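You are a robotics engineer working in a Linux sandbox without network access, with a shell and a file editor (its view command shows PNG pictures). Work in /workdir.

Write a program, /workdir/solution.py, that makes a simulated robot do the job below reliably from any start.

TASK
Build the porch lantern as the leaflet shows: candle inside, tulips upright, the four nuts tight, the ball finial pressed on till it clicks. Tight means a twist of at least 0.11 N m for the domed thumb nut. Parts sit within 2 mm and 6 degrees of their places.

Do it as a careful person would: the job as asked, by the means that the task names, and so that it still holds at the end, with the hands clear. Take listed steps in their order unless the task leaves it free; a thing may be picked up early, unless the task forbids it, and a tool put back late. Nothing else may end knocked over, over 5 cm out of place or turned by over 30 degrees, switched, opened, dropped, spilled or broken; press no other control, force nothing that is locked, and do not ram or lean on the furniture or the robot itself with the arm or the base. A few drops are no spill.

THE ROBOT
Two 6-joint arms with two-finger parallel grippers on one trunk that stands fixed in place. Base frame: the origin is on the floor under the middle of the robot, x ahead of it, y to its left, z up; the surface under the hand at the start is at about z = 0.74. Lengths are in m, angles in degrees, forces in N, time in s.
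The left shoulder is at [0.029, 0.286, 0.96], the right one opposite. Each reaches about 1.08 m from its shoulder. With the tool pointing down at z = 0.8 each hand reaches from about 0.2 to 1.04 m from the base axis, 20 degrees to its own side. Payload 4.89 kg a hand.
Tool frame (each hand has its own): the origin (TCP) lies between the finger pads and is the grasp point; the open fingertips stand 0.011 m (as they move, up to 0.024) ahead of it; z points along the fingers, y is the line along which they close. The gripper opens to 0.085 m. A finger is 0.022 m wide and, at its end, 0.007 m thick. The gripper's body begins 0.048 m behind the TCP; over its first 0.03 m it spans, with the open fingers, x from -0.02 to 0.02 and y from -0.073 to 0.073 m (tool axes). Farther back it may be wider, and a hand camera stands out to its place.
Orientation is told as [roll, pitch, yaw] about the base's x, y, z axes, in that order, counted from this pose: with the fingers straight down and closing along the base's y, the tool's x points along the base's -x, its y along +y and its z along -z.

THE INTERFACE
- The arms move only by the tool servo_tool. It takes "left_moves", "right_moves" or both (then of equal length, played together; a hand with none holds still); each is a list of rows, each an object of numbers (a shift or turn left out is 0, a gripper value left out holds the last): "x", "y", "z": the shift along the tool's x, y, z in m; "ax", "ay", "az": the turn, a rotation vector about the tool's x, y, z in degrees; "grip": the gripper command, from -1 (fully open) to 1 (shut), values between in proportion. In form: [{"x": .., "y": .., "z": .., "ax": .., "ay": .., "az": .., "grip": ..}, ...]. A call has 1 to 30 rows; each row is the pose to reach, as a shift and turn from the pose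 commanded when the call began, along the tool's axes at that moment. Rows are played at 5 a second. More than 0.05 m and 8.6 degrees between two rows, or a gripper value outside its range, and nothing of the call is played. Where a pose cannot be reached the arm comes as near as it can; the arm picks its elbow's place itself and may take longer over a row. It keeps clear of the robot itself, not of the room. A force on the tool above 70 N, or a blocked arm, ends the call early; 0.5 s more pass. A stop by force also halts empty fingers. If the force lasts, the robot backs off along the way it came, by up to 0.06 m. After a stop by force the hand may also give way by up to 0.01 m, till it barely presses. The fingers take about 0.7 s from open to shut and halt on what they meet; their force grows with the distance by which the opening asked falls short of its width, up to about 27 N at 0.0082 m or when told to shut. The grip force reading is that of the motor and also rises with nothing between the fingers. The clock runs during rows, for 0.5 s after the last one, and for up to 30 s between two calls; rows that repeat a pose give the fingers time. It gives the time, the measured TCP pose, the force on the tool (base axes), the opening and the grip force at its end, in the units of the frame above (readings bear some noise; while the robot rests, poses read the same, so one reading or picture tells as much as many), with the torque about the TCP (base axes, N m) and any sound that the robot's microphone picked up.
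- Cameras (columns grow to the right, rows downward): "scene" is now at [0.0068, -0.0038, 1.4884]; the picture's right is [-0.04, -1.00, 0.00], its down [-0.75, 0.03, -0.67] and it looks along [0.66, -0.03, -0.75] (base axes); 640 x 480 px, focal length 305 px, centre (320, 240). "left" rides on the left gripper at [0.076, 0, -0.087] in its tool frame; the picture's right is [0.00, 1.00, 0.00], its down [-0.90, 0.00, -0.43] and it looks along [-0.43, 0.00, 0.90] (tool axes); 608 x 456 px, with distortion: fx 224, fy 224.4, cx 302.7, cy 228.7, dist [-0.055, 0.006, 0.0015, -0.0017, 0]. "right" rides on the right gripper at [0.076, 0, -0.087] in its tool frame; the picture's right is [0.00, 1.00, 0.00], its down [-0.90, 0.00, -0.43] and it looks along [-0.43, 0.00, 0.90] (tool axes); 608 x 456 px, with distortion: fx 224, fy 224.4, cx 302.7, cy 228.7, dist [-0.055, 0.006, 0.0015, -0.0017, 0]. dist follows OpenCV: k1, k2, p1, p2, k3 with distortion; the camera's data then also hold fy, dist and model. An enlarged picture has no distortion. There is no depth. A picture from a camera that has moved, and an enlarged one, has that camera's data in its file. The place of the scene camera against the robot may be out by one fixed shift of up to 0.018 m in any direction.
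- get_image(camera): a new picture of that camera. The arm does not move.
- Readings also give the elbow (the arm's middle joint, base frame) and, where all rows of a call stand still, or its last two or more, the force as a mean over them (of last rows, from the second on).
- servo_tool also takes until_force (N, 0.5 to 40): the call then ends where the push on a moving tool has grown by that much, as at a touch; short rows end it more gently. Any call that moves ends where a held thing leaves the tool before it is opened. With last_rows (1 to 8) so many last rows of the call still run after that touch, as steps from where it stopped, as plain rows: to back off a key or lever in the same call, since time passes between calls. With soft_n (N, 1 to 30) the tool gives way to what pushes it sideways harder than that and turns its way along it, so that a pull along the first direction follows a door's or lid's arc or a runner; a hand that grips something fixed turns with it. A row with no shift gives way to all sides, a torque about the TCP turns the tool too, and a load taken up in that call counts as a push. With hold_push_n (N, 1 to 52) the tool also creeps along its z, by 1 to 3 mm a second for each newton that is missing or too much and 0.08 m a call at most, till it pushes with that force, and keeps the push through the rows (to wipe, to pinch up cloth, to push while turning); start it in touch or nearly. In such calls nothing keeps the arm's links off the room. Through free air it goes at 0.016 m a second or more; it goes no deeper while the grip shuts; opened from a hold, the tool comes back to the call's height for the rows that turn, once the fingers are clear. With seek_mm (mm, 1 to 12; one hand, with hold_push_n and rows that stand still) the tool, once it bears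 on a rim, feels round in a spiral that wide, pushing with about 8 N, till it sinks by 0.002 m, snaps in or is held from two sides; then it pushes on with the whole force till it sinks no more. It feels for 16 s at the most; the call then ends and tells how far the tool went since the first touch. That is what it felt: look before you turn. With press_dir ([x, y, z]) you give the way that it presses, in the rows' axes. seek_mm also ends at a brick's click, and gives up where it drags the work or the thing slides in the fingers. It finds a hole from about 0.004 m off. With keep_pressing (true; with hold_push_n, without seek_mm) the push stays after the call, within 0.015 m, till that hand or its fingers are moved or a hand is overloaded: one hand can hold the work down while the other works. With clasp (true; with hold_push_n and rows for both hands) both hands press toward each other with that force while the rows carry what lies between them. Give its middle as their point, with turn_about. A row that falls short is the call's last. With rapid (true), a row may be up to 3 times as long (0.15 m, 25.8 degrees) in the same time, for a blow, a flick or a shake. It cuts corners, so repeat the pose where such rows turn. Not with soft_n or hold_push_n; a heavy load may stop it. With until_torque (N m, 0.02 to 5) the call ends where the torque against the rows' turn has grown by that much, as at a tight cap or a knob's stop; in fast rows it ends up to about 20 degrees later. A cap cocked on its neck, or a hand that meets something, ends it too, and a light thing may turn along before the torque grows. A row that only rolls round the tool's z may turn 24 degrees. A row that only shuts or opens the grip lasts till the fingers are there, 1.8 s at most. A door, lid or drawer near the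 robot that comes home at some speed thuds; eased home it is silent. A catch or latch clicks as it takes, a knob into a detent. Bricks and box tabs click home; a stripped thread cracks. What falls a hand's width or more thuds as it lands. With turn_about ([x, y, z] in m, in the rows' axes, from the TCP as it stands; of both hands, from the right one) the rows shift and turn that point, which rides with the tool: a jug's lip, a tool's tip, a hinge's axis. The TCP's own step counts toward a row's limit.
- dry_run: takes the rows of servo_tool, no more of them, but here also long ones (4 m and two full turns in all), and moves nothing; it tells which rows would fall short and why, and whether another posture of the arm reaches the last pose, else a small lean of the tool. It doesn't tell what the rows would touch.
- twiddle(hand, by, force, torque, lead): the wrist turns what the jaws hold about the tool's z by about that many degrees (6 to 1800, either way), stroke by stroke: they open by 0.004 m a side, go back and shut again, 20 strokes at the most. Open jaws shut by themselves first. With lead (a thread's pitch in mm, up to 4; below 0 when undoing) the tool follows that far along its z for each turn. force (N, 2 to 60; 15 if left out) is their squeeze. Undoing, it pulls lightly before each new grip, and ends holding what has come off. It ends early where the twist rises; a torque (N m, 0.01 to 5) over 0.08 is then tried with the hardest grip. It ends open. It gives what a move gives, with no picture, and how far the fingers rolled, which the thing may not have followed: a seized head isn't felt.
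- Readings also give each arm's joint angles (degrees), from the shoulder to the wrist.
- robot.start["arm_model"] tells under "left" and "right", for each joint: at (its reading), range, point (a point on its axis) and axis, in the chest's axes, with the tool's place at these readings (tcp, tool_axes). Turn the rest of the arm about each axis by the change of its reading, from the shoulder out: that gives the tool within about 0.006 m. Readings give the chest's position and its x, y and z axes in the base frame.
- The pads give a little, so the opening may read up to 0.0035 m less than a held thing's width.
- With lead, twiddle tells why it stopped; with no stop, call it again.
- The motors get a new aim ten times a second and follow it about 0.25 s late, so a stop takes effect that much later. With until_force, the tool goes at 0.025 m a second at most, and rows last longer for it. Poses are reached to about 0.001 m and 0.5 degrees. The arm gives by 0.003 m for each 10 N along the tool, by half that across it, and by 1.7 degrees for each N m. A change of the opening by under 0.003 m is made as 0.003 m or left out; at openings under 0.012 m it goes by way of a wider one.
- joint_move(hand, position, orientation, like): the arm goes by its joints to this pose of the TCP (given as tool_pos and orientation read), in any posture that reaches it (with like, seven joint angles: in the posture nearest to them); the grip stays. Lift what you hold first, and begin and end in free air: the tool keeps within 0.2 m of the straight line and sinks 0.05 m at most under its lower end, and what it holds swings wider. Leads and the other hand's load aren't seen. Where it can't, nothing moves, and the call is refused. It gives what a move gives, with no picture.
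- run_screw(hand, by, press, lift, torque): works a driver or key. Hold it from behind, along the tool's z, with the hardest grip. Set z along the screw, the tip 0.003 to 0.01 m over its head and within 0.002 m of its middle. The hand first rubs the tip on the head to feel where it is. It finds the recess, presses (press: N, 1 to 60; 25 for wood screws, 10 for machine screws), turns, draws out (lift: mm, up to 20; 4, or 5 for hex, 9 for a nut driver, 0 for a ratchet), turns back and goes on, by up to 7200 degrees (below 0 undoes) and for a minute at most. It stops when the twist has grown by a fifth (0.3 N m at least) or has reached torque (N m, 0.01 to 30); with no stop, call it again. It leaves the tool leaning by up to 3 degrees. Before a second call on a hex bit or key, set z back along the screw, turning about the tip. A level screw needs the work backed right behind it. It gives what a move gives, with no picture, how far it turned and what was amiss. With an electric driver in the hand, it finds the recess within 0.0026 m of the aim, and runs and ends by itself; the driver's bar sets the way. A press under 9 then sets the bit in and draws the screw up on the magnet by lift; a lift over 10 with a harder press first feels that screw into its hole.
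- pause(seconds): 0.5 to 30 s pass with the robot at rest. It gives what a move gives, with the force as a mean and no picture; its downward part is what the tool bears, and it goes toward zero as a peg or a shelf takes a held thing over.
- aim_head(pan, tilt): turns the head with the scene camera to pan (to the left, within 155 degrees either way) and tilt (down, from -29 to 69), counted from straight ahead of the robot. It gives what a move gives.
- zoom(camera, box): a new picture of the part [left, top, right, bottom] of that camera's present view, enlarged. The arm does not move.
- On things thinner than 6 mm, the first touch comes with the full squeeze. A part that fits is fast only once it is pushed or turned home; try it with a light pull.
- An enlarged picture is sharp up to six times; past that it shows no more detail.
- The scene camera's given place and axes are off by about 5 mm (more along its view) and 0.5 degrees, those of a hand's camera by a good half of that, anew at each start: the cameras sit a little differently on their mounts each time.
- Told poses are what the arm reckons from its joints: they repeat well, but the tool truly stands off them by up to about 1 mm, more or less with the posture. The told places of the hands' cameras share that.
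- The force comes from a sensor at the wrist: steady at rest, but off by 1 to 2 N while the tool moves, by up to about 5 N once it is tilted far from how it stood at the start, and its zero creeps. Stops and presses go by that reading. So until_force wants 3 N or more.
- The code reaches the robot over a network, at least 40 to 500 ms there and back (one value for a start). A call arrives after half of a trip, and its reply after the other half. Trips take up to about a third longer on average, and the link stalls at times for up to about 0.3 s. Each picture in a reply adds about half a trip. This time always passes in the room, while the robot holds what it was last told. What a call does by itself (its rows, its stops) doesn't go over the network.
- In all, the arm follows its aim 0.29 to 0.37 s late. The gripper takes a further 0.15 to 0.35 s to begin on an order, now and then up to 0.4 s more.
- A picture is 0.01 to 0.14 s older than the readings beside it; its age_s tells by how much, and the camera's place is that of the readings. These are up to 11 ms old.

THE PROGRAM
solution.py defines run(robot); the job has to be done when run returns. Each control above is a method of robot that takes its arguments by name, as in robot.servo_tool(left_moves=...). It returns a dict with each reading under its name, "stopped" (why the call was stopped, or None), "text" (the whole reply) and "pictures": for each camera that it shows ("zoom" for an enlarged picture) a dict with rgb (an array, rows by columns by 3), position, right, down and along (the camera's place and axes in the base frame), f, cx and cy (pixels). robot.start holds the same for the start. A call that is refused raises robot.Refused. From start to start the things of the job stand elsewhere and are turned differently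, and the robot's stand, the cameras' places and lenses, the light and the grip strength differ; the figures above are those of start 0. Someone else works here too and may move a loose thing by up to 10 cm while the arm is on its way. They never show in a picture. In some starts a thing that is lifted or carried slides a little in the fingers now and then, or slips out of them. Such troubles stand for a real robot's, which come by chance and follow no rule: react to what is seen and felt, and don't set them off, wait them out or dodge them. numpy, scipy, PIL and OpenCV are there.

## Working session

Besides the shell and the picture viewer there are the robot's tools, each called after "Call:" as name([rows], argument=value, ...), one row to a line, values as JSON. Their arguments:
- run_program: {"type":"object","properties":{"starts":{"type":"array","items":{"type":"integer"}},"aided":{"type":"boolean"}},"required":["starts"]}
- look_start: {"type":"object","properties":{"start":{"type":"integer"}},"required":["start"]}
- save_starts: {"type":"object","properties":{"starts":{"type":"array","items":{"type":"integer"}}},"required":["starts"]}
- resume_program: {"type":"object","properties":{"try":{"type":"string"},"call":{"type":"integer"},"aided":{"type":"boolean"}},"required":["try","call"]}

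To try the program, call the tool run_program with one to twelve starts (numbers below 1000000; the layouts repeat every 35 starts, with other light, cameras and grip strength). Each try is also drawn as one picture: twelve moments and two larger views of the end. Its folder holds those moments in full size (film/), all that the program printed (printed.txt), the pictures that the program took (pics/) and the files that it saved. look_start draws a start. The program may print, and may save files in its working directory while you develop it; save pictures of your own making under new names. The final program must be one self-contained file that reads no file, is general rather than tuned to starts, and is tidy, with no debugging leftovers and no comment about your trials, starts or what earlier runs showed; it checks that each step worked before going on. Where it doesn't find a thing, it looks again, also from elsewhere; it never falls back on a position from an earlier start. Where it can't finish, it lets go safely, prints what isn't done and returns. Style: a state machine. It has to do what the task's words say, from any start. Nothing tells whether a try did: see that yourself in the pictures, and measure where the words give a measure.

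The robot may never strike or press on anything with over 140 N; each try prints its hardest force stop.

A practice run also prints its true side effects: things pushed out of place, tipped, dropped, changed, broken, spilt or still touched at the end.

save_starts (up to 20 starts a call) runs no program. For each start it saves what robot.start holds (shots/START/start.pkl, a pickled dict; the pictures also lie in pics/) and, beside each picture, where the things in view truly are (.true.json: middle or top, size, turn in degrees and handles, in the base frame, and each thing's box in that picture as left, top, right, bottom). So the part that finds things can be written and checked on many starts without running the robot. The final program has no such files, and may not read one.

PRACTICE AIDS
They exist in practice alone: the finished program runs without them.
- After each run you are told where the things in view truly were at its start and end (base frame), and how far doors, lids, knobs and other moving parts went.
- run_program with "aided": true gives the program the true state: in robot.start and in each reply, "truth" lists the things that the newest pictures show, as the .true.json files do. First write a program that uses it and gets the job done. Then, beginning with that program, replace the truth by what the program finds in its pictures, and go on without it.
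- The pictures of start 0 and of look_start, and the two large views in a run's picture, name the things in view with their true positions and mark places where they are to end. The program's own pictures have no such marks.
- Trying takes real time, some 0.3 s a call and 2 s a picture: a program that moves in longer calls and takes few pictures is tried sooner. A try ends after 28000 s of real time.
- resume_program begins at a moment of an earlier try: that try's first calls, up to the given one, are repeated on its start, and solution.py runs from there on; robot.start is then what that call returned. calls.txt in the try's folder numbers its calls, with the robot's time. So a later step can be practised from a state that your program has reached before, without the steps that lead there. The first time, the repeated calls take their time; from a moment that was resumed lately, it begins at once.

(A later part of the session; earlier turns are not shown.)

```bash
cd /workdir; ls; wc -l src/*.py dev/*.py
```

```text
build.sh
dev
ed.py
mont.py
pics
res.sh
runs
shots
solution.py
src
start0
tmp
tr.py
tr2.py
    15 src/0_head.py
   158 src/a_geometry.py
   222 src/b_shapes.py
   355 src/c_vision.py
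   291 src/d_arm.py
   332 src/e_bench.py
   203 src/f_station.py
   197 src/g_plan.py
   280 src/h_job.py
    14 dev/cal1.py
    26 dev/col.py
    66 dev/devlib.py
    77 dev/dims.py
    30 dev/e1.py
    26 dev/e2.py
    35 dev/e3.py
    16 dev/e4.py
    14 dev/e5.py
     7 dev/e6.py
     2 dev/e7.py
    21 dev/e8.py
    13 dev/e9.py
    58 dev/explib.py
    29 dev/fx.py
    24 dev/off.py
    28 dev/t1.py
    15 dev/t2.py
    18 dev/t3.py
    27 dev/t4.py
    10 dev/t5.py
    16 dev/t6.py
     6 dev/t7.py
    11 dev/t8.py
    14 dev/t9.py
  2656 total
```

```bash
cd /workdir; cat src/0_head.py src/a_geometry.py src/b_shapes.py
```

```text
"""Builds the porch lantern. Lengths are in mm and angles in degrees, except at the robot's interface."""

import itertools
import math
from dataclasses import dataclass, field
from functools import cached_property, lru_cache

import cv2
import numpy as np
from scipy.spatial import ConvexHull
from scipy.spatial.transform import Rotation


def log(text):
    print(text)
# ---------------------------------------------------------------- geometry (mm, degrees)

X, Y, Z = np.eye(3)


def turn(axis, angle=1.0):
    """Rotation matrix for a turn about an axis, by the angle times the axis' length."""
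    return cv2.Rodrigues(np.radians(np.asarray(axis, float) * angle))[0]


def pose(place=(0, 0, 0), axes=None):
    out = np.eye(4)
    out[:3, 3] = place
    if axes is not None:
        out[:3, :3] = axes
    return out


def level(x, y, z, yaw=0.0):
    return pose((x, y, z), turn(Z, yaw))


def inverse(T):
    return pose(-T[:3, :3].T @ T[:3, 3], T[:3, :3].T)


def apply(T, points):
    return np.asarray(points, float) @ T[:3, :3].T + T[:3, 3]


def shifted(T, shift):
    return pose(T[:3, 3] + shift, T[:3, :3])


def moved(T, x=0.0, y=0.0, z=0.0):
    """The pose shifted along its own axes."""
    return T @ pose((x, y, z))


def unit(v):
    v = np.asarray(v, float)
    return v / np.sqrt((v * v).sum(axis=-1, keepdims=True) + 1e-24)


def norm(v):
    return math.hypot(*v)


def cross(a, b):
    return np.array([a[1] * b[2] - a[2] * b[1], a[2] * b[0] - a[0] * b[2], a[0] * b[1] - a[1] * b[0]], float)


def rotvec(R):
    return Rotation.from_matrix(R).as_rotvec(degrees=True)


def angle_between(a, b):
    return math.degrees(math.atan2(norm(cross(a, b)), np.dot(a, b)))


def signed_angle(a, b, axis):
    """The turn about a unit axis that brings a in line with b."""
    return math.degrees(math.atan2(cross(a, b) @ axis, a @ b - (a @ axis) * (b @ axis)))


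def yaw_of(T):
    return float(np.degrees(np.arctan2(T[1, 0], T[0, 0])))


def wrap(angle, period=360.0):
    return (angle + period / 2) % period - period / 2


def swing(a, b):
    """The smallest rotation that takes direction a to direction b."""
    axis = cross(a, b)
    if norm(axis) < 1e-9:
        axis = cross(a, X if abs(unit(a)[0]) < 0.9 else Y)
    return turn(axis, angle_between(a, b) / norm(axis))


def blend(A, B, share):
    step = rotvec(B[:3, :3] @ A[:3, :3].T)
    return pose(A[:3, 3] + share * (B[:3, 3] - A[:3, 3]), turn(step, share) @ A[:3, :3])


def gap(A, B):
    """Distance and angle between two poses."""
    return norm(A[:3, 3] - B[:3, 3]), norm(rotvec(A[:3, :3].T @ B[:3, :3]))


def rectangle(hx, hy, z, centre=(0, 0)):
    return np.array([(centre[0] + sx * hx, centre[1] + sy * hy, z)
                     for sx, sy in ((1, 1), (-1, 1), (-1, -1), (1, -1))], float)


def circle(r, z, centre=(0, 0), count=16):
    a = np.arange(count) * 2 * np.pi / count
    return np.c_[centre[0] + r * np.cos(a), centre[1] + r * np.sin(a), np.full(count, float(z))]


class Solid:
    """A convex body."""

    def __init__(self, corners):
        self.corners = np.asarray(corners, float)
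        planes = ConvexHull(self.corners).equations
        self.planes = planes[np.unique(planes.round(5), axis=0, return_index=True)[1]]

    def distance(self, points):
        """Distance of points from the body: exact over its faces, too small near its edges."""
        return (points @ self.planes[:, :3].T + self.planes[:, 3]).max(axis=-1)

    def hides(self, points, eye, grow):
        """Which points the body, grown by a margin, hides from the eye."""
        start = points @ self.planes[:, :3].T + self.planes[:, 3] - grow
        slope = (eye - points) @ self.planes[:, :3].T
        slope[np.abs(slope) < 1e-9] = 1e-9
        cross = -start / slope
        enter = np.where(slope < 0, cross, 0).max(axis=1)
        leave = np.where(slope > 0, cross, 1).min(axis=1)
        return np.maximum(enter, 0) < np.minimum(leave, 1)


def box(xs, ys, zs):
    return Solid([(x, y, z) for x in xs for y in ys for z in zs])


class Bodies:
    """Convex bodies put in their places, for measuring clearances; with a sweep, all the space that they pass through."""

    def __init__(self, placed, sweep=None):
        self.items = [(apply(T, s.corners), s.planes[:, :3] @ T[:3, :3].T, T[:3, :3].T)
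                      for solids, T in placed for s in solids]
        if sweep is not None:
            self.items = [(np.concatenate([corners, corners + sweep]), faces, np.concatenate([axes, [unit(sweep)]]))
                          for corners, faces, axes in self.items]
        self.low = np.array([c.min(axis=0) for c, _, _ in self.items]).reshape(-1, 3)
        self.high = np.array([c.max(axis=0) for c, _, _ in self.items]).reshape(-1, 3)

    def clearance(self, other, enough, least=-np.inf):
        """The smallest gap to the other bodies (negative in overlap), told up to `enough`."""
        rough = np.maximum(self.low[:, None] - other.high, other.low - self.high[:, None]).max(axis=2)
        best = enough
        for flat in np.argsort(rough, axis=None):
            i, j = divmod(flat, len(other.items))
            if rough[i, j] >= best or best < least:
                break
            (a, a_faces, a_axes), (b, b_faces, b_axes) = self.items[i], other.items[j]
            p, q = a_axes[:, None], np.concatenate([b_axes, a_axes[3:]])
            across = (p[..., (1, 2, 0)] * q[:, (2, 0, 1)] - p[..., (2, 0, 1)] * q[:, (1, 2, 0)]).reshape(-1, 3)
            across = across[(across * across).sum(axis=1) > 0.002]
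            axes = np.concatenate([a_faces, b_faces, unit(across), [unit(a.mean(axis=0) - b.mean(axis=0))]]).T
            on_a, on_b = a @ axes, b @ axes
            apart = np.maximum(on_a.min(axis=0) - on_b.max(axis=0), on_b.min(axis=0) - on_a.max(axis=0))
            best = min(best, max(apart.max(), rough[i, j]))
        return best

# ---------------------------------------------------------------- the parts of the kit

class Shape:
    """Edges, outlines and convex bodies of a part; its origin is the middle of its foot, z is up."""

    def __init__(self, name, colour, spin, shade=1.0):
        self.name = name
        self.colour = colour
        self.spin = spin        # the turn about z after which it looks the same; 0 if round
        self.shade = shade      # how much a change of brightness counts as an edge
        self.points, self.tangents = np.zeros((0, 3)), np.zeros((0, 3))
        self.flanks, self.balls, self.solids = [], [], []

    def edge(self, points, tangents):
        self.points = np.r_[self.points, points]
        self.tangents = np.r_[self.tangents, np.broadcast_to(unit(tangents), points.shape)]

    def line(self, a, b, step):
        a, b = np.array(a, float), np.array(b, float)
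        count = max(1, round(norm(b - a) / step))
        self.edge(a + np.outer((np.arange(count) + 0.5) / count, b - a), b - a)

    def loop(self, corners, step):
        for a, b in zip(corners, np.roll(corners, -1, axis=0)):
            self.line(a, b, step)

    def struts(self, lower, upper, step):
        for a, b in zip(lower, upper):
            self.line(a, b, step)

    def ring(self, r, z, count, centre=(0, 0)):
        self.edge(circle(r, z, centre, count), np.cross(Z, circle(1, 0, count=count)))

    def drum(self, r0, z0, r1, z1, count, centre=(0, 0)):
        """A cylinder or cone: a body with `count` samples on each side of its outline."""
        share = (np.arange(count) + 0.5) / max(count, 1)
        for s in share:
            self.flanks.append((*centre, r0 + s * (r1 - r0), z0 + s * (z1 - z0), r1 - r0, z1 - z0))
        self.solids.append(Solid(np.r_[circle(r0, z0, centre), circle(r1, z1, centre)]))

    def ball(self, r, z):
        self.balls.append((r, z))
        rings = [circle(r * np.cos(a), z + r * np.sin(a), count=10) for a in np.radians([-75, -38, 0, 38, 75])]
        self.solids.append(Solid(np.concatenate(rings)))

    def samples(self, eye):
        """Points and tangents on all edges and on the outline as seen from the eye."""
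        points, tangents = [self.points], [self.tangents]
        if self.flanks:
            cx, cy, r, z, dr, dz = np.array(self.flanks).T
            reach = np.maximum(np.hypot(eye[0] - cx, eye[1] - cy), 1e-6)
            cosine = (r + dr / dz * (eye[2] - z)) / reach
            for side in (-1, 1):
                a = np.arctan2(eye[1] - cy, eye[0] - cx) + side * np.arccos(np.clip(cosine, -1, 1))
                seen = np.abs(cosine) < 0.98
                points.append(np.c_[cx + r * np.cos(a), cy + r * np.sin(a), z][seen])
                tangents.append(unit(np.c_[dr * np.cos(a), dr * np.sin(a), dz])[seen])
        for r, z in self.balls:
            ray = eye - z * Z
            axes, ring = swing(Z, ray), circle(1, 0, count=36)
            near = r * r / norm(ray)
            points.append(z * Z + (ring * np.sqrt(r * r - near * near) + near * Z) @ axes.T)
            tangents.append(np.cross(Z, ring) @ axes.T)
        return np.concatenate(points), np.concatenate(tangents)

    def add(self, other, T):
        """Takes in another part that stands upright at T."""
        self.edge(apply(T, other.points), other.tangents @ T[:3, :3].T)
        for cx, cy, r, z, dr, dz in other.flanks:
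            self.flanks.append((*apply(T, (cx, cy, 0))[:2], r, z + T[2, 3], dr, dz))
        self.solids += [Solid(apply(T, solid.corners)) for solid in other.solids]

    @cached_property
    def filling(self):
        """Points spread through the part's volume."""
        low, high = self.corners.min(axis=0), self.corners.max(axis=0)
        points = low + (high - low) * (np.outer(np.arange(1, 2000), (0.8191725, 0.6710436, 0.5497005)) % 1)
        return points[np.min([solid.distance(points) for solid in self.solids], axis=0) < -0.5][:60]

    @cached_property
    def corners(self):
        return np.concatenate([solid.corners for solid in self.solids])

    @cached_property
    def middle(self):
        return (self.corners.min(axis=0) + self.corners.max(axis=0)) / 2

    @cached_property
    def radius(self):
        return float(np.linalg.norm(self.corners - self.middle, axis=1).max())


MAT_HALF, MAT_THICKNESS = (154.5, 380.0), 8.0
RODS = rectangle(50, 50, 0)[:, :2]
PLATE, RECESS, ROD_TOP = 21.2, 3.0, 158.0
POST_LENGTH, PANEL_HEIGHT, FRAME_THICKNESS = 120.0, 116.0, 10.0


def make_base():
    s = Shape("base", "wood", 90)
    s.loop(rectangle(66.85, 66.85, PLATE), 5)
    s.loop(rectangle(67, 67, 3), 10)
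    s.ring(22.85, PLATE, 28)
    s.solids.append(box((-67, 67), (-67, 67), (0, PLATE)))
    for rod in RODS:
        s.loop(rectangle(11.55, 11.55, PLATE, rod), 8)
        s.drum(2.4, PLATE, 2.4, ROD_TOP - 1, 16, rod)
    return s


def make_holder():
    s = Shape("holder", "brass", 0, shade=0.5)
    s.ring(21.9, 17.7, 48)
    s.ring(20.3, 17.7, 24)
    s.ring(21.9, 0.7, 48)
    s.drum(21.9, 0, 21.9, 17.7, 5)
    return s


def make_candle():
    s = Shape("candle", "wax", 0)
    s.ring(19, 1, 40)
    s.ring(19, 43, 40)
    s.ring(17.1, 45, 24)
    s.drum(19, 1, 19, 43, 12)
    s.drum(19, 43, 17.1, 45, 0)
    s.drum(3.6, 45, 3, 63, 0)
    return s


def make_post():
    """Its grooves open toward -x and -y."""
    s = Shape("post", "walnut", 360)
    h, g, d = 10.85, 3.1, 5.8
    for k, z, step in ((10.6, POST_LENGTH, 1.7), (h, 0.4, 2.7)):
        section = np.array([(k, k), (-k, k), (-k, g), (-d, g), (-d, -g), (-k, -g), (-k, -k),
                            (-g, -k), (-g, -d), (g, -d), (g, -k), (k, -k)])
        s.loop(np.c_[section, np.full(len(section), z)], step)
    s.ring(3.1, POST_LENGTH, 12)
    s.struts(rectangle(h, h, 0), rectangle(h, h, POST_LENGTH), 7)
    s.solids.append(box((-h, h), (-h, h), (0.4, POST_LENGTH)))
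    return s


def make_panel():
    """Its faces look along y."""
    s = Shape("panel", "wood", 180)
    s.loop(rectangle(43.5, 2.6, PANEL_HEIGHT), 3)
    s.loop(rectangle(43.5, 2.6, 0), 6)
    s.struts(rectangle(43.5, 2.6, 0), rectangle(43.5, 2.6, PANEL_HEIGHT), 7)
    s.solids.append(box((-43.5, 43.5), (-2.6, 2.6), (0, PANEL_HEIGHT)))
    return s


def make_frame():
    s = Shape("frame", "wood", 90)
    s.loop(rectangle(66.85, 66.85, FRAME_THICKNESS), 5)
    s.loop(rectangle(32, 32, FRAME_THICKNESS), 5)
    s.loop(rectangle(67, 67, 0), 10)
    s.loop(rectangle(32, 32, 0), 10)
    for rod in RODS:
        s.ring(3.2, FRAME_THICKNESS, 10, rod)
    for side in ((32, 67), (-67, -32)):
        s.solids += [box(side, (-67, 67), (0, FRAME_THICKNESS)), box((-67, 67), side, (0, FRAME_THICKNESS))]
    return s


def make_nut():
    s = Shape("nut", "brass", 0, shade=0.25)
    s.ring(8.1, 0, 32)
    s.ring(8.1, 14.5, 16)
    s.ring(5.9, 18.9, 28)
    s.drum(8.1, 0, 8.1, 14.5, 12)
    s.drum(7.3, 14.5, 5.9, 18.9, 4)
    return s


def make_roof():
    s = Shape("roof", "green", 90)
    s.loop(rectangle(38.9, 38.9, 8), 4)
    s.loop(rectangle(38.9, 38.9, 12.2), 4)
    s.struts(rectangle(38.9, 38.9, 12.2), rectangle(10.9, 10.9, 39.2), 6)
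    s.ring(8.95, 53.2, 24)
    s.drum(8.95, 39.2, 8.95, 53.2, 5)
    s.drum(2.75, 53.2, 2.75, 62, 4)
    s.solids.append(Solid(np.r_[rectangle(38.9, 38.9, 8), rectangle(38.9, 38.9, 12.2), rectangle(10.9, 10.9, 39.2)]))
    s.solids.append(box((-31.3, 31.3), (-31.3, 31.3), (0, 8)))
    return s


def make_finial():
    s = Shape("finial", "brass", 0, shade=0.25)
    s.ring(8.2, 0, 32)
    s.ring(8.2, 9.7, 16)
    s.drum(8.2, 0, 8.2, 9.7, 8)
    s.ball(10.3, 18.4)
    return s


def make_mat():
    """Its origin is the middle of its top."""
    s = Shape("mat", "blue", 180, shade=0.3)
    s.loop(rectangle(*MAT_HALF, 0), 12)
    s.solids.append(box((-MAT_HALF[0], MAT_HALF[0]), (-MAT_HALF[1], MAT_HALF[1]), (-MAT_THICKNESS, 0)))
    return s


def make_leaflet():
    """A tent card; its origin is the middle of its front edge."""
    s = Shape("leaflet", "paper", 360)
    face = np.array([(0, 210, 0), (140, 210, 262), (140, -210, 262), (0, -210, 0)], float)
    s.loop(face, 12)
    s.solids.append(Solid(np.r_[face, face + 6 * X]))
    return s


MAT, LEAFLET = make_mat(), make_leaflet()
PANEL_RACK = [box((-36, 36), (-12, -3), (0, 16)), box((-36, 36), (3, 12), (0, 16))]
FRAME_RESTS = [box((-58, -42), (-42, 42), (-12, 0)), box((42, 58), (-42, 42), (-12, 0))]
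BASE, HOLDER, CANDLE, POST, PANEL = make_base(), make_holder(), make_candle(), make_post(), make_panel()
FRAME, NUT, ROOF, FINIAL = make_frame(), make_nut(), make_roof(), make_finial()
```

```bash
cd /workdir; cat src/c_vision.py
```

```text
# ---------------------------------------------------------------- pictures and model fitting

# For each colour: the range of red over blue, and of green over both less a share of the former.
COLOURS = {"blue": ((-0.7, -0.13), (-0.05, 0.19)), "wood": ((0.24, 0.9), (-0.06, 0.085)),
           "walnut": ((0.15, 1.2), (-0.4, -0.045)), "brass": ((0.1, 3.0), (0.09, 0.7)),
           "green": ((-0.6, 0.1), (0.16, 0.7)), "wax": ((-0.03, 0.29), (0.0, 0.15)),
           "paper": ((-0.12, 0.24), (-0.05, 0.12))}


def toned(rgb):
    """Log brightness and two log colour ratios."""
    return np.log(rgb + 14) @ np.float32([[1 / 3, 1 / 3, 1 / 3], [1, 0, -1], [-0.7, 1.4, -0.7]]).T


def told_pose(picture):
    axes = np.column_stack([picture[k] for k in ("right", "down", "along")])
    return pose(1000 * np.asarray(picture["position"]), Rotation.from_matrix(axes).as_matrix())


class View:
    """A picture without distortion, with its camera's pose and the bodies that block its sight."""

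    def __init__(self, picture, told=None, correction=np.eye(4), blockers=()):
        self.told = told_pose(picture) if told is None else told
        self.T = self.told @ correction
        self.f, self.centre = picture["f"], np.array([picture["cx"], picture["cy"]]) - 0.5
        self.rgb = np.ascontiguousarray(picture["rgb"])
        self.size = np.array(self.rgb.shape[1::-1])
        self.blockers = list(blockers)
        self.cache = {}

    @property
    def eye(self):
        return self.T[:3, 3]

    def project(self, points):
        q = (np.asarray(points) - self.eye) @ self.T[:3, :3]
        depth = np.maximum(q[..., 2], 1.0)
        return self.f * q[..., :2] / depth[..., None] + self.centre, depth

    def rays(self, pixels):
        xy = (np.asarray(pixels, float) - self.centre) / self.f
        return unit(np.concatenate([xy, np.ones_like(xy[..., :1])], axis=-1) @ self.T[:3, :3].T)

    def on_plane(self, pixels, z):
        rays = self.rays(pixels)
        return self.eye + rays * ((z - self.eye[2]) / rays[..., 2:])

    def inside(self, pixels, margin=3):
        return ((pixels >= margin) & (pixels < self.size - 1 - margin)).all(axis=-1)

    def smoothed(self, blur):
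        if blur not in self.cache:
            self.cache[blur] = cv2.GaussianBlur(self.rgb.astype(np.float32), (0, 0), blur)
        return self.cache[blur]

    def coloured(self, colour):
        """How much each pixel looks like the colour, from 0 to 1."""
        if colour not in self.cache:
            _, warm, green = cv2.split(toned(self.smoothed(1.0)))
            out = np.ones_like(warm)
            for value, (low, high), soft in zip((warm, green - 0.15 * warm), COLOURS[colour], (0.1, 0.04)):
                out *= np.clip(0.5 + np.minimum(value - low, high - value) / soft, 0, 1)
            self.cache[colour] = out
        return self.cache[colour]

    def edginess(self, shade, spread):
        """For eight edge directions: how strong an edge lies within `spread` pixels."""
        key = (shade, spread)
        if key not in self.cache:
            tones = toned(self.smoothed(1.0 if spread < 8 else 2.0)) * np.float32([shade, 1, 1])
            gx, gy = (cv2.Sobel(tones, -1, *order) / 4 for order in ((1, 0), (0, 1)))
            whole = np.sum(gx * gx + gy * gy, axis=2) + 1e-9
            strength, layers = whole / (whole + (0.08 if spread < 8 else 0.05) ** 2), []
            disc = cv2.getStructuringElement(cv2.MORPH_ELLIPSE, (2 * spread - 1,) * 2)
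            for a in np.arange(8) * np.pi / 8:
                share = np.sum((gx * np.float32(np.cos(a)) + gy * np.float32(np.sin(a))) ** 2, axis=2) / whole
                layers.append(cv2.blur(cv2.dilate(strength * share ** 4, disc), (spread | 1,) * 2))
            self.cache[key] = np.array(layers)
        return self.cache[key]

    def hidden(self, points, things):
        return hidden_from(self.eye, points, list(things) + self.blockers)


def hidden_from(eye, points, things):
    """Which points lie behind the given (solids, pose, margin)."""
    out = np.zeros(len(points), bool)
    middle = points.mean(axis=0)
    spread = np.linalg.norm(points - middle, axis=1).max()
    for solids, T, grow in things:
        back = inverse(T)
        local, own_eye, centre = apply(back, points), apply(back, eye), apply(back, middle)
        for solid in solids:
            if solid.hides(centre[None], own_eye, spread + grow + 1)[0]:
                out |= solid.hides(local, own_eye, grow)
    return out


def sample(image, pixels):
    flat = pixels.reshape(len(pixels), -1, 2).astype(np.float32)
    out = cv2.remap(image, flat, None, cv2.INTER_LINEAR, borderMode=cv2.BORDER_REPLICATE)
    return out.reshape(pixels.shape[:-1] + image.shape[2:])


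def outline(view, shape, T, others=()):
    """The visible edge samples of a part: points in its frame, pixels and edge normals."""
    local, tangents = shape.samples(apply(inverse(T), view.eye))
    points = apply(T, local)
    pixels, depth = view.project(points)
    along = view.project(points + 0.5 * tangents @ T[:3, :3].T)[0] - pixels
    keep = view.inside(pixels) & (depth > 20) & (np.linalg.norm(along, axis=1) * depth / view.f > 0.12)
    if keep.any():
        keep[keep] = ~view.hidden(points[keep], [(shape.solids, T, -0.15), *others])
    along = unit(along[keep])
    return local[keep], pixels[keep], np.c_[-along[:, 1], along[:, 0]]


@dataclass
class Edges:
    """For each sample of a model: the nearest steps in the picture across its edge."""
    view: View
    local: np.ndarray
    normals: np.ndarray
    places: np.ndarray
    strengths: np.ndarray
    scale: float

    def misses(self, T):
        return self.places - np.sum(self.view.project(apply(T, self.local))[0] * self.normals, axis=1)[:, None]

    def pull(self, T, width):
        """Miss (px) and weight of each sample, its candidate steps weighed by their nearness."""
        misses = self.misses(T)
        likely = self.strengths * np.exp(-0.5 * (misses / width) ** 2)
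        total = likely.sum(axis=1)
        return (likely * misses).sum(axis=1) / (total + 1e-9), total / (total + 0.15)

    def slopes(self, T, pivot):
        """How each miss changes as the part shifts (mm) and turns (degrees) about the pivot."""
        points = apply(T, self.local)
        pixels, depth = self.view.project(points)
        lean = np.sum((pixels - self.view.centre) * self.normals, axis=1)
        push = (np.c_[self.view.f * self.normals, -lean] / depth[:, None]) @ self.view.T[:3, :3].T
        return np.c_[push, np.radians(np.cross(points - pivot, push))]

    def support(self, T):
        width = max(1.3, 0.35 * self.scale)
        return (self.strengths * np.exp(-0.5 * (self.misses(T) / width) ** 2)).max(axis=1)


def steepest(slopes, near):
    """Where the plain colours change fastest near the given steps; on a log scale, edges seem to lie too far in the dark."""
    rows, last = np.arange(len(near))[:, None, None], slopes.shape[1] - 1
    window = slopes[rows, np.clip(near[..., None] + np.arange(-2, 3), 0, last)]
    window = np.sum(window * window[:, :, 2:3], axis=3)
    top = 1 + np.argmax(window[..., 1:4], axis=2)
    before, peak, after = (np.take_along_axis(window, top[..., None] + k, axis=2)[..., 0] for k in (-1, 0, 1))
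    return near + top - 2 + np.clip(0.5 * (before - after) / np.minimum(before - 2 * peak + after, -1e-6), -0.6, 0.6)


def find_edges(view, shape, T, reach, others=()):
    local, pixels, normals = outline(view, shape, T, others)
    if len(local) < 6:
        return None
    scale = view.f / float(np.median(view.project(apply(T, local))[1]))
    span = max(5.0, reach * scale)
    stride = max(1.0, span / 24)
    steps = np.arange(-np.ceil(span / stride) - 1, np.ceil(span / stride) + 2) * stride
    along = np.c_[normals[:, 1], -normals[:, 0]]
    smooth = view.smoothed(1.0 if stride < 1.6 else 2.0)
    lanes = [pixels[:, None] + steps[None, :, None] * normals[:, None] + side * along[:, None]
             for side in (-2.0, 0.0, 2.0)]
    profile = np.mean([sample(smooth, lane) for lane in lanes], axis=0)
    tones = toned(profile) * [shape.shade, 1, 1]
    slope = np.linalg.norm(tones[:, 2:] - tones[:, :-2], axis=2)
    before, peak, after = slope[:, :-2], slope[:, 1:-1], slope[:, 2:]
    strength = np.where((peak > before) & (peak >= after), peak ** 2 / (peak ** 2 + 0.06 ** 2), 0)
    strength *= np.sqrt(peak / (peak.max(axis=1, keepdims=True) + 1e-6))
    best = np.argsort(-strength, axis=1)[:, :5]
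    places = steps[1] + stride * steepest(profile[:, 2:] - profile[:, :-2], best + 1)
    places += np.sum(pixels * normals, axis=1)[:, None]
    return Edges(view, local, normals, places, np.take_along_axis(strength, best, axis=1), scale)


def nudged(T, step, pivot):
    R = turn(step[3:])
    return pose(pivot + R @ (T[:3, 3] - pivot) + step[:3], R @ T[:3, :3])


@dataclass
class Fit:
    T: np.ndarray
    score: float = 0.0
    count: int = 0
    colour: float = 0.0

    @property
    def merit(self):
        return self.score * min(1.0, self.colour / 0.6) * min(1.0, self.count / 25)


def colour_share(views, shape, T, others=()):
    """How much of what can be seen of the part has its colour."""
    points, shares = apply(T, shape.filling), []
    for view in views:
        pixels = view.project(points)[0]
        seen = view.inside(pixels) & ~view.hidden(points, others)
        if seen.any():
            shares.append(sample(view.coloured(shape.colour), pixels[seen][:, None])[:, 0])
    return float(np.concatenate(shares).mean()) if shares else 0.0


def fit(views, shape, guess, slack, reach, others=(), pivot=None, axes=np.eye(3)):
    """Moves a part's model from a guessed pose onto the edges in the pictures.

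    slack: how far the guess may be off along (mm) and about (degrees) the given axes.
    reach: how far (mm) to look for edges at first. pivot: the point of the part that slack is about.
    """
    T, edges = guess.copy(), []
    pivot = shape.middle if pivot is None else pivot
    frame = np.kron(np.eye(2), axes)
    stiffness = frame @ np.diag(1 / np.asarray(slack, float) ** 2) @ frame.T
    reaches = [reach]
    while reaches[-1] > 1.0:
        reaches.append(reaches[-1] * 0.5)
    for reach in reaches:
        edges = [e for e in (find_edges(v, shape, T, reach * 1.5, others) for v in views) if e]
        if not edges:
            return Fit(guess)
        for share in (0.7, 0.6, 0.5, 0.4, 0.35):
            centre = apply(T, pivot)
            off = np.r_[centre - apply(guess, pivot), rotvec(T[:3, :3] @ guess[:3, :3].T)]
            A, b = stiffness.copy(), -stiffness @ off
            if not shape.spin:
                A[3:, 3:] += 1e4 * np.outer(T[:3, 2], T[:3, 2])
            for e in edges:
                width = max(1.0, share * reach * e.scale)
                miss, weight = e.pull(T, width)
                J = e.slopes(T, centre)
                weight = weight / max(1.5, 0.5 * e.scale, width) ** 2
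                A += J.T @ (J * weight[:, None])
                b += J.T @ (weight * miss)
            T = nudged(T, np.linalg.solve(A, b), centre)
    support = np.concatenate([e.support(T) for e in edges])
    return Fit(T, float(support.mean()), len(support), colour_share(views, shape, T, others))


def look_up(view, image, places, points, layers=None):
    """Sum of an image's values at the points put at each place, and how many fell in the picture."""
    axes = view.T[:3, :3].astype(np.float32)
    q = ((places - view.eye).astype(np.float32) @ axes)[:, None] + points.astype(np.float32) @ axes
    zoom = view.f / np.maximum(q[..., 2], 1)
    u, v = ((q[..., k] * zoom + np.float32(view.centre[k] + 0.5)).astype(np.int32) for k in (0, 1))
    seen = (u >= 0) & (u < view.size[0]) & (v >= 0) & (v < view.size[1])
    u, v = u * seen, v * seen
    return ((image[v, u] if layers is None else image[layers, v, u]) * seen).sum(axis=1), seen.sum(axis=1)


def edge_layers(along):
    return np.round(np.arctan2(along[:, 0], -along[:, 1]) * 8 / np.pi).astype(int) % 8


def spread_for(view, step, depth):
    return int(np.clip(round(0.7 * step * view.f / depth), 2, 14))


def likeness(views, shape, T, step, others):
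    """How well the pictures bear out all visible edges of a part that is within a step of its place."""
    values = []
    for view in views:
        local, pixels, normals = outline(view, shape, T, others)
        if len(local):
            layers = view.edginess(shape.shade, spread_for(view, step, norm(view.eye - T[:3, 3])))
            u, v = np.round(pixels).astype(int).T
            values.append(layers[edge_layers(np.c_[normals[:, 1], -normals[:, 0]]), v, u])
    values = np.concatenate(values) if values else np.zeros(0)
    return float(values.sum() / max(len(values), 25))


def scan(views, shape, stances, places, step, keep, others=()):
    """Tries a part in each stance at each place, and returns the likeliest poses, well apart."""
    found = []
    for stance in stances:
        filling = apply(stance, shape.filling[:12])
        total, count = np.sum([look_up(v, v.coloured(shape.colour), places, filling) for v in views], axis=0)
        colour = total / np.maximum(count, 8)
        spots, colour = places[colour > 0.35], np.minimum(1, colour[colour > 0.35] / 0.7)
        if not len(spots):
            continue
        eye = apply(inverse(stance), (1, 1, 5000))
        points, tangents = shape.samples(eye)
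        tangents = tangents @ stance[:3, :3].T
        seen = ~np.any([solid.hides(points, eye, -0.15) for solid in shape.solids], axis=0)
        seen &= np.abs(tangents[:, 2]) < 0.95
        pick = np.flatnonzero(seen)[np.linspace(0, seen.sum() - 1, min(seen.sum(), 48)).astype(int)]
        points, tangents = apply(stance, points[pick]), tangents[pick]
        total, count = np.zeros(len(spots)), np.zeros(len(spots))
        for view in views:
            middle = spots.mean(axis=0) if len(places) < 2000 else view.on_plane(view.size / 2, spots[0, 2])
            pixels, depth = view.project(points + middle)
            layers = edge_layers(view.project(points + middle + tangents)[0] - pixels)
            edges = view.edginess(shape.shade, spread_for(view, step, np.median(depth)))
            part, number = look_up(view, edges, spots, points, layers)
            total, count = total + part, count + number
        score = total / np.maximum(count, 0.8 * len(points)) * colour
        for _ in range(3 * keep):
            best = int(np.argmax(score))
            if score[best] < 0.15:
                break
            found.append((score[best], colour[best], shifted(stance, spots[best])))
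            score[np.linalg.norm(spots - spots[best], axis=1) < 3 * step] = 0
    found = sorted(found, key=lambda item: -item[0])[:12 * keep]
    poses = []
    for _, _, T in sorted(found, key=lambda item: -item[1] * likeness(views, shape, item[2], step, others)):
        near = [P for P in poses if norm(apply(P, shape.middle) - apply(T, shape.middle)) < 3 * step]
        if len(near) < 3 and all(gap(P, T)[1] > 35 for P in near):
            poses.append(T)
            if len(poses) == keep:
                break
    return poses


def calibrate(views, shape, guess, correction):
    """Finds a camera's mounting error together with a level part's pose from several views of it."""
    T = guess.copy()
    stiffness = np.diag(1 / np.array([30, 30, 30, 0.1, 0.1, 30, 3, 3, 3, 0.4, 0.4, 0.4]) ** 2)
    sightings = []
    for view in views:
        view.T = view.told @ correction
        first = fit([view], shape, guess, (6, 6, 4, 0.5, 0.5, 3), 8)
        if first.score > 0.35:
            sightings.append((find_edges(view, shape, first.T, 1.5), first.T))
    if len(sightings) < max(5, len(views) - 2):
        return None, None
    marks = [(e, e.pull(own, max(1.0, 0.4 * e.scale)), own) for e, own in sightings]
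    goals = [np.sum(e.view.project(apply(own, e.local))[0] * e.normals, axis=1) + miss
             for e, (miss, _), own in marks]
    for _ in range(5):
        off = np.r_[np.zeros(3), rotvec(swing(Z, T[:3, 2])), correction[:3, 3], rotvec(correction[:3, :3])]
        A, b = stiffness.copy(), -stiffness @ off
        for (e, (_, weight), _), goal in zip(marks, goals):
            e.view.T = e.view.told @ correction
            miss = goal - np.sum(e.view.project(apply(T, e.local))[0] * e.normals, axis=1)
            own = -e.slopes(T, e.view.eye)
            J = np.c_[e.slopes(T, T[:3, 3]), own[:, :3] @ e.view.T[:3, :3], own[:, 3:] @ e.view.T[:3, :3]]
            A += J.T @ (J * weight[:, None]) / 4
            b += J.T @ (weight * miss) / 4
        step = np.linalg.solve(A, b)
        T = nudged(T, step[:6], T[:3, 3])
        correction = correction @ pose(step[6:9], turn(step[9:]))
    for view in views:
        view.T = view.told @ correction
    return correction, T
```

```bash
cd /workdir; cat src/d_arm.py
```

```text
# ---------------------------------------------------------------- the arms

class Trouble(Exception):
    """A step did not work out; the state machine recovers and tries again."""


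DOWN = np.diag([-1.0, 1.0, -1.0])
WIDE = 85.0


def upright(yaw):
    """Tool axes with the fingers straight down."""
    return turn(Z, yaw) @ DOWN


def fingertip(opening):
    """How far the fingertips stand ahead of the TCP."""
    return float(np.sqrt(57.5 ** 2 - (opening / 2 - 5.5) ** 2)) - 33.0


def prism(half_width, outline):
    return Solid([(x, y, z) for x in (-half_width, half_width) for y, z in outline])


HAND = [Solid(np.r_[rectangle(20, 18, -48), rectangle(21, 38, -70), circle(42, -88, count=8), circle(41, -160, count=8)]),
        box((-58, -30), (-19, 19), (-126, -81)), box((30, 75), (-8, 8), (-129, -100)),
        box((60, 102), (-16, 16), (-124, -79))]
WRIST = [Solid(np.r_[circle(42, -160, count=8), circle(42, -300, count=8)])]


@lru_cache(maxsize=None)
def fingers(opening):
    """The bodies of both fingers in the tool's frame, at an opening in whole mm."""
    y, tip = opening / 2, fingertip(opening)
    ky, kz = np.interp(opening, (0, 45, 85), (57, 63, 63)), np.interp(opening, (0, 45, 85), (-67, -79, -90))
    pieces = [(11, [(y, tip), (y + 7.5, tip), (y + 7.5, tip - 38), (y, tip - 38)]),
              (8, [(y + 7, tip - 5), (y + 14.5, tip - 8), (y + 14.5, tip - 38), (y + 7, tip - 38)]),
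              (14, [(y + 1, tip - 40), (y + 14, tip - 37), (y + 32, tip - 45), (y + 33, tip - 56), (y + 1, tip - 50)]),
              (20, [(y + 1, tip - 44), (y + 14, tip - 42), (20, -85), (6, -80)]),
              (14, [(y + 19, tip - 51), (y + 33, tip - 49), (ky + 7, kz + 3), (ky, kz - 8), (ky - 8, kz - 3)])]
    return [prism(half, [(side * a, b) for a, b in points]) for half, points in pieces for side in (-1, 1)]


@lru_cache(maxsize=None)
def tube(radius, start, end):
    return [Solid(np.r_[circle(radius, start, count=8), circle(radius, end, count=8)])]


class Chain:
    """An arm's joints, and the way to reach a pose in the posture that it starts in."""

    def __init__(self, start, side):
        model, used = start["arm_model"][side], [0, 1, 3, 4, 5, 6]
        chest = pose(1000 * np.array(start["chest position"]), np.array(start["chest axes"]).T)
        self.at, self.ranges = np.array(model["at"])[used], np.array(model["range"])[used]
        self.points = apply(chest, 1000 * np.array(model["point"])[used])
        self.axes = unit(np.array(model["axis"])[used] @ chest[:3, :3].T)
        self.tool = chest @ pose(1000 * np.array(model["tcp"]), np.array(model["tool_axes"]).T)
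        self.length = (self.tool[:3, 3] - self.points[4]) @ self.tool[:3, 2]
        self.roll_sense = np.sign(self.axes[5] @ self.tool[:3, 2])

    def solve(self, T):
        """Joint angles and the bodies from elbow to wrist for a tool pose; None out of reach."""
        (foot, shoulder, elbow, wrist, _, _), (up, n, _, _, bend, _) = self.points, self.axes
        home = self.tool[:3, 3] - self.length * self.tool[:3, 2]
        goal = T[:3, 3] - self.length * T[:3, 2]
        aside, radius = (home - foot) @ n, norm(cross(goal - foot, up))
        if radius < abs(aside) + 50:
            return None
        slant = np.degrees(np.arccos(aside / radius)) * np.sign(signed_angle(n, home - foot, up))
        pan = wrap(signed_angle(n, goal - foot, up) - slant)
        panned = turn(up, pan)
        goal, R = foot + panned.T @ (goal - foot), panned.T @ T[:3, :3]
        new_bend = unit(cross(n, R[:, 2])) * np.sign(cross(n, self.tool[:3, 2]) @ bend)
        knuckle = goal - ((home - wrist) @ bend) * new_bend
        upper, fore, span = (v - (v @ n) * n for v in (elbow - shoulder, wrist - elbow, knuckle - shoulder))
        cosine = (span @ span - upper @ upper - fore @ fore) / (2 * norm(upper) * norm(fore))
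        if abs(cosine) > 0.97:
            return None
        was = signed_angle(upper, fore, n)
        flex = np.degrees(np.arccos(cosine)) * np.sign(was) - was
        lift = signed_angle(upper + turn(n, flex) @ fore, span, n)
        pitch = signed_angle(bend, new_bend, n)
        carried = turn(n, pitch) @ self.tool[:3, :3]
        sway = signed_angle(carried[:, 2], R[:, 2], new_bend)
        roll = signed_angle(turn(new_bend, sway) @ carried[:, 0], R[:, 0], R[:, 2]) * self.roll_sense
        senses = [1, 1, np.sign(self.axes[2] @ n), np.sign(self.axes[3] @ n), 1, 1]
        angles = self.at + np.array([pan, lift, flex, pitch - lift - flex, sway, roll]) * senses
        angles[5] = wrap(angles[5])
        elbow = shoulder + turn(n, lift) @ upper + ((wrist - shoulder) @ n) * n
        wrist = knuckle + ((wrist - knuckle) @ n) * n
        inner = shoulder + turn(n, lift) @ upper
        links = []
        for a, b, radius, beyond in ((wrist, elbow, 48, 45), (knuckle, goal, 44, 62), (wrist, knuckle, 44, 62),
                                     (elbow, inner, 64, 52)):
            place = pose(foot + panned @ (a - foot), panned @ swing(Z, b - a))
            links.append((tube(radius, -beyond, round(norm(b - a))), place))
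        return angles, links

    def allows(self, angles, margin=8.0):
        return bool(np.all((angles > self.ranges[:, 0] + margin) & (angles < self.ranges[:, 1] - margin))
                    and 22 < angles[4] < 158)


class Arm:
    def __init__(self, robot, readings, side):
        self.robot, self.readings, self.side = robot, readings, side
        self.sign = 1 if side == "left" else -1
        self.chain = Chain(robot.start, side)
        self.lens = {k: v for k, v in robot.start["pictures"][side].items() if k != "rgb"}
        self.lens["size"] = robot.start["pictures"][side]["rgb"].shape[1::-1]
        self.mount = inverse(self.T) @ told_pose(self.lens)
        self.correction, self.calibrated = np.eye(4), False
        self.home = None        # where it waits while the other arm works
        self.held = None        # a Thing, with its pose in the tool's frame

    def read(self, name):
        return np.asarray(self.readings[f"{self.side}_{name}"], float)

    @property
    def T(self):
        axes = Rotation.from_euler("xyz", self.read("orientation"), degrees=True).as_matrix() @ DOWN
        return pose(1000 * self.read("tool_pos"), axes)

    @property
    def opening(self):
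        return 1000 * float(self.read("opening"))

    @property
    def force(self):
        return self.read("ft_force")

    @property
    def roll(self):
        return float(self.read("joint angles")[-1])

    def call(self, name, **arguments):
        try:
            reply = getattr(self.robot, name)(**arguments)
        except self.robot.Refused as refusal:
            raise Trouble(f"{name} was refused: {refusal}")
        self.readings.update(reply)
        return reply

    def play(self, poses, opening=None, **options):
        """Runs through tool poses, one per row. Returns why it stopped early, or None."""
        poses = list(poses)
        while poses:
            back, rows = inverse(self.T), []
            while poses and len(rows) < 30:
                step = back @ poses[0]
                twist = rotvec(step[:3, :3])
                if rows and norm(twist) > 150:
                    break
                poses.pop(0)
                rows.append(dict(zip(("x", "y", "z", "ax", "ay", "az"), map(float, np.r_[step[:3, 3] / 1000, twist]))))
                if opening is not None:
                    rows[-1]["grip"] = float(np.clip(1 - 2 * opening / WIDE, -1, 1))
            reply = self.call("servo_tool", **{f"{self.side}_moves": rows}, **options)
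            if reply["stopped"]:
                return reply["stopped"]
        return None

    def line(self, goal, step=30.0, start=None):
        start = self.T if start is None else start
        distance, angle = gap(start, goal)
        count = max(1, int(np.ceil(max(distance / step, angle / 7.0))))
        return [blend(start, goal, (k + 1) / count) for k in range(count)]

    def follow(self, poses):
        stop = self.play(poses)
        if stop:
            raise Trouble(f"the {self.side} arm {stop}")

    def go(self, goal, step=30.0):
        """A straight move."""
        self.follow(self.line(goal, step) + [goal])

    def settle(self, goal, tolerance):
        """Comes down on a pose again and again, until the readings agree with it sideways."""
        for _ in range(5):
            self.follow(self.line(shifted(goal, 3 * Z), 12.0) + [goal] * 2)
            if norm((self.T - goal)[:2, 3]) < tolerance:
                return

    def set_opening(self, opening):
        if abs(self.opening - opening) > 1.5 or self.held:
            self.play([self.T] * 3, opening)

    def shut_on(self, width):
        """Shuts the fingers: slowly up to a part's width, then with full force."""
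        for opening in (width + 3, 0):
            self.play([self.T] * 3, opening)

    def parts(self, T):
        """All of the arm's bodies at a tool pose."""
        solved = self.chain.solve(T)
        return self.hand(T, self.opening) + (solved[1] if solved else [])

    def links(self, T):
        """The bodies from elbow to wrist at a tool pose; None if the joints can't take it."""
        solved = self.chain.solve(T)
        return solved[1] if solved and self.chain.allows(solved[0]) else None

    def hand(self, T, opening, load=None):
        return [(fingers(round(opening)) + HAND + WRIST, T)] + ([(load.shape.solids, T @ load.T)] if load else [])

    def fits(self, poses, obstacles, margin):
        """Whether the arm, with what it holds, keeps a margin to the obstacles at all the tool poses."""
        for T in poses:
            links = self.links(T)
            if links is None or Bodies(self.hand(T, self.opening, self.held) + links).clearance(obstacles, margin, margin) < margin:
                return False
        return True

    def crossing(self, start, goal):
        """Poses along a straight line, with the last joint turning the way that its range allows."""
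        ends = [self.chain.solve(T) for T in (start, goal)]
        if any(end is None for end in ends):
            return None
        first, last = (end[0][5] for end in ends)
        lean, spin = angle_between(start[:3, 2], goal[:3, 2]), abs(last - first) + abs(ends[1][0][0] - ends[0][0][0])
        count = int(np.ceil(max(gap(start, goal)[0] / 42, np.hypot(lean, spin) / 7.2, 1)))
        tip, poses = rotvec(swing(start[:3, 2], goal[:3, 2])), []
        for share in np.arange(1, count + 1) / count:
            T = pose(start[:3, 3] + share * (goal[:3, 3] - start[:3, 3]), turn(tip, share) @ start[:3, :3])
            solved = self.chain.solve(T)
            if solved is None:
                return None
            lack = (first + share * (last - first) - solved[0][5]) * self.chain.roll_sense
            poses.append(T @ pose(axes=turn(Z, lack)))
        return poses[:-1] + [goal]

    def route(self, goal, obstacles):
        """The lowest way up, across and down to a pose that keeps clear of the obstacles."""
        start = self.T
        for height in max(start[2, 3], goal[2, 3]) + np.array([0, 25, 50, 80, 110, 150, 200, 260]):
            up, over = shifted(start, (height - start[2, 3]) * Z), shifted(goal, (height - goal[2, 3]) * Z)
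            across = self.crossing(up, over)
            if across is None:
                continue
            halves = [blend(a, b, 0.5) for a, b in zip([up] + across, across)]
            distance, angle = gap(up, over)
            if self.fits([over, up] + across + halves, obstacles, min(14.0, 1.0 + 0.5 * distance + angle)):
                rise = self.line(up, 35, start) + [up] if height > start[2, 3] + 1 else []
                fall = [over] + self.line(goal, 25, over) if height > goal[2, 3] + 1 else []
                if self.fits(fall, obstacles, 0.5):
                    return rise + across + fall + [goal] * 3
        raise Trouble("no clear way for the arm")

    def travel(self, goal, obstacles):
        self.follow(self.route(goal, obstacles))
        distance, angle = gap(self.T, goal)
        if distance > 60 or angle > 25:
            raise Trouble("the arm fell short")
        if distance > 2 or angle > 1.5:
            self.go(goal)
            if gap(self.T, goal)[0] > 4:
                raise Trouble("the arm fell short")

    def leaning(self, point, axes, angle):
        """The axes tipped so that the wrist comes nearer to the shoulder, for a longer reach."""
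        return turn(unit(cross(Z, self.chain.points[0] - point)), angle) @ axes

    def vantage(self, point, distance, axes):
        """The tool pose with the given axes that has a point in the middle of the picture."""
        return pose(point - axes @ apply(self.mount, distance * Z), axes)

    def look(self, points):
        """An enlarged picture that takes in the given points."""
        picture = zoom_on(self, self.side, self.lens, self.T @ self.mount, points)
        blockers = [(fingers(round(self.opening)) + HAND[:1], self.T, 1.5)]
        tool = pose(self.T[:3, 3], told_pose(picture)[:3, :3] @ self.mount[:3, :3].T)
        view = View(picture, tool @ self.mount, self.correction, blockers)
        view.tool = tool
        return view


def zoom_on(arm, camera, lens, T, points):
    q = apply(inverse(T), np.reshape(points, (-1, 3)))
    xy = np.clip(q[:, :2] / np.maximum(q[:, 2:], 10), -1.6, 1.6)
    k1, k2 = lens.get("dist", (0, 0))[:2]
    r2 = np.sum(xy ** 2, axis=1, keepdims=True)
    pixels = lens["f"] * xy * (1 + k1 * r2 + k2 * r2 ** 2) + (lens["cx"], lens["cy"])
    size = np.array(lens["size"], float)
    low, high = np.clip(pixels.min(axis=0), 0, size), np.clip(pixels.max(axis=0), 0, size)
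    half = size * np.clip(np.max((high - low) / size), 1 / 6, 1) / 2
    middle = np.clip((low + high) / 2, half, size - half)
    edges = [int(round(v)) for v in (*(middle - half), *(middle + half))]
    return arm.call("zoom", camera=camera, box=edges)["pictures"]["zoom"]
```

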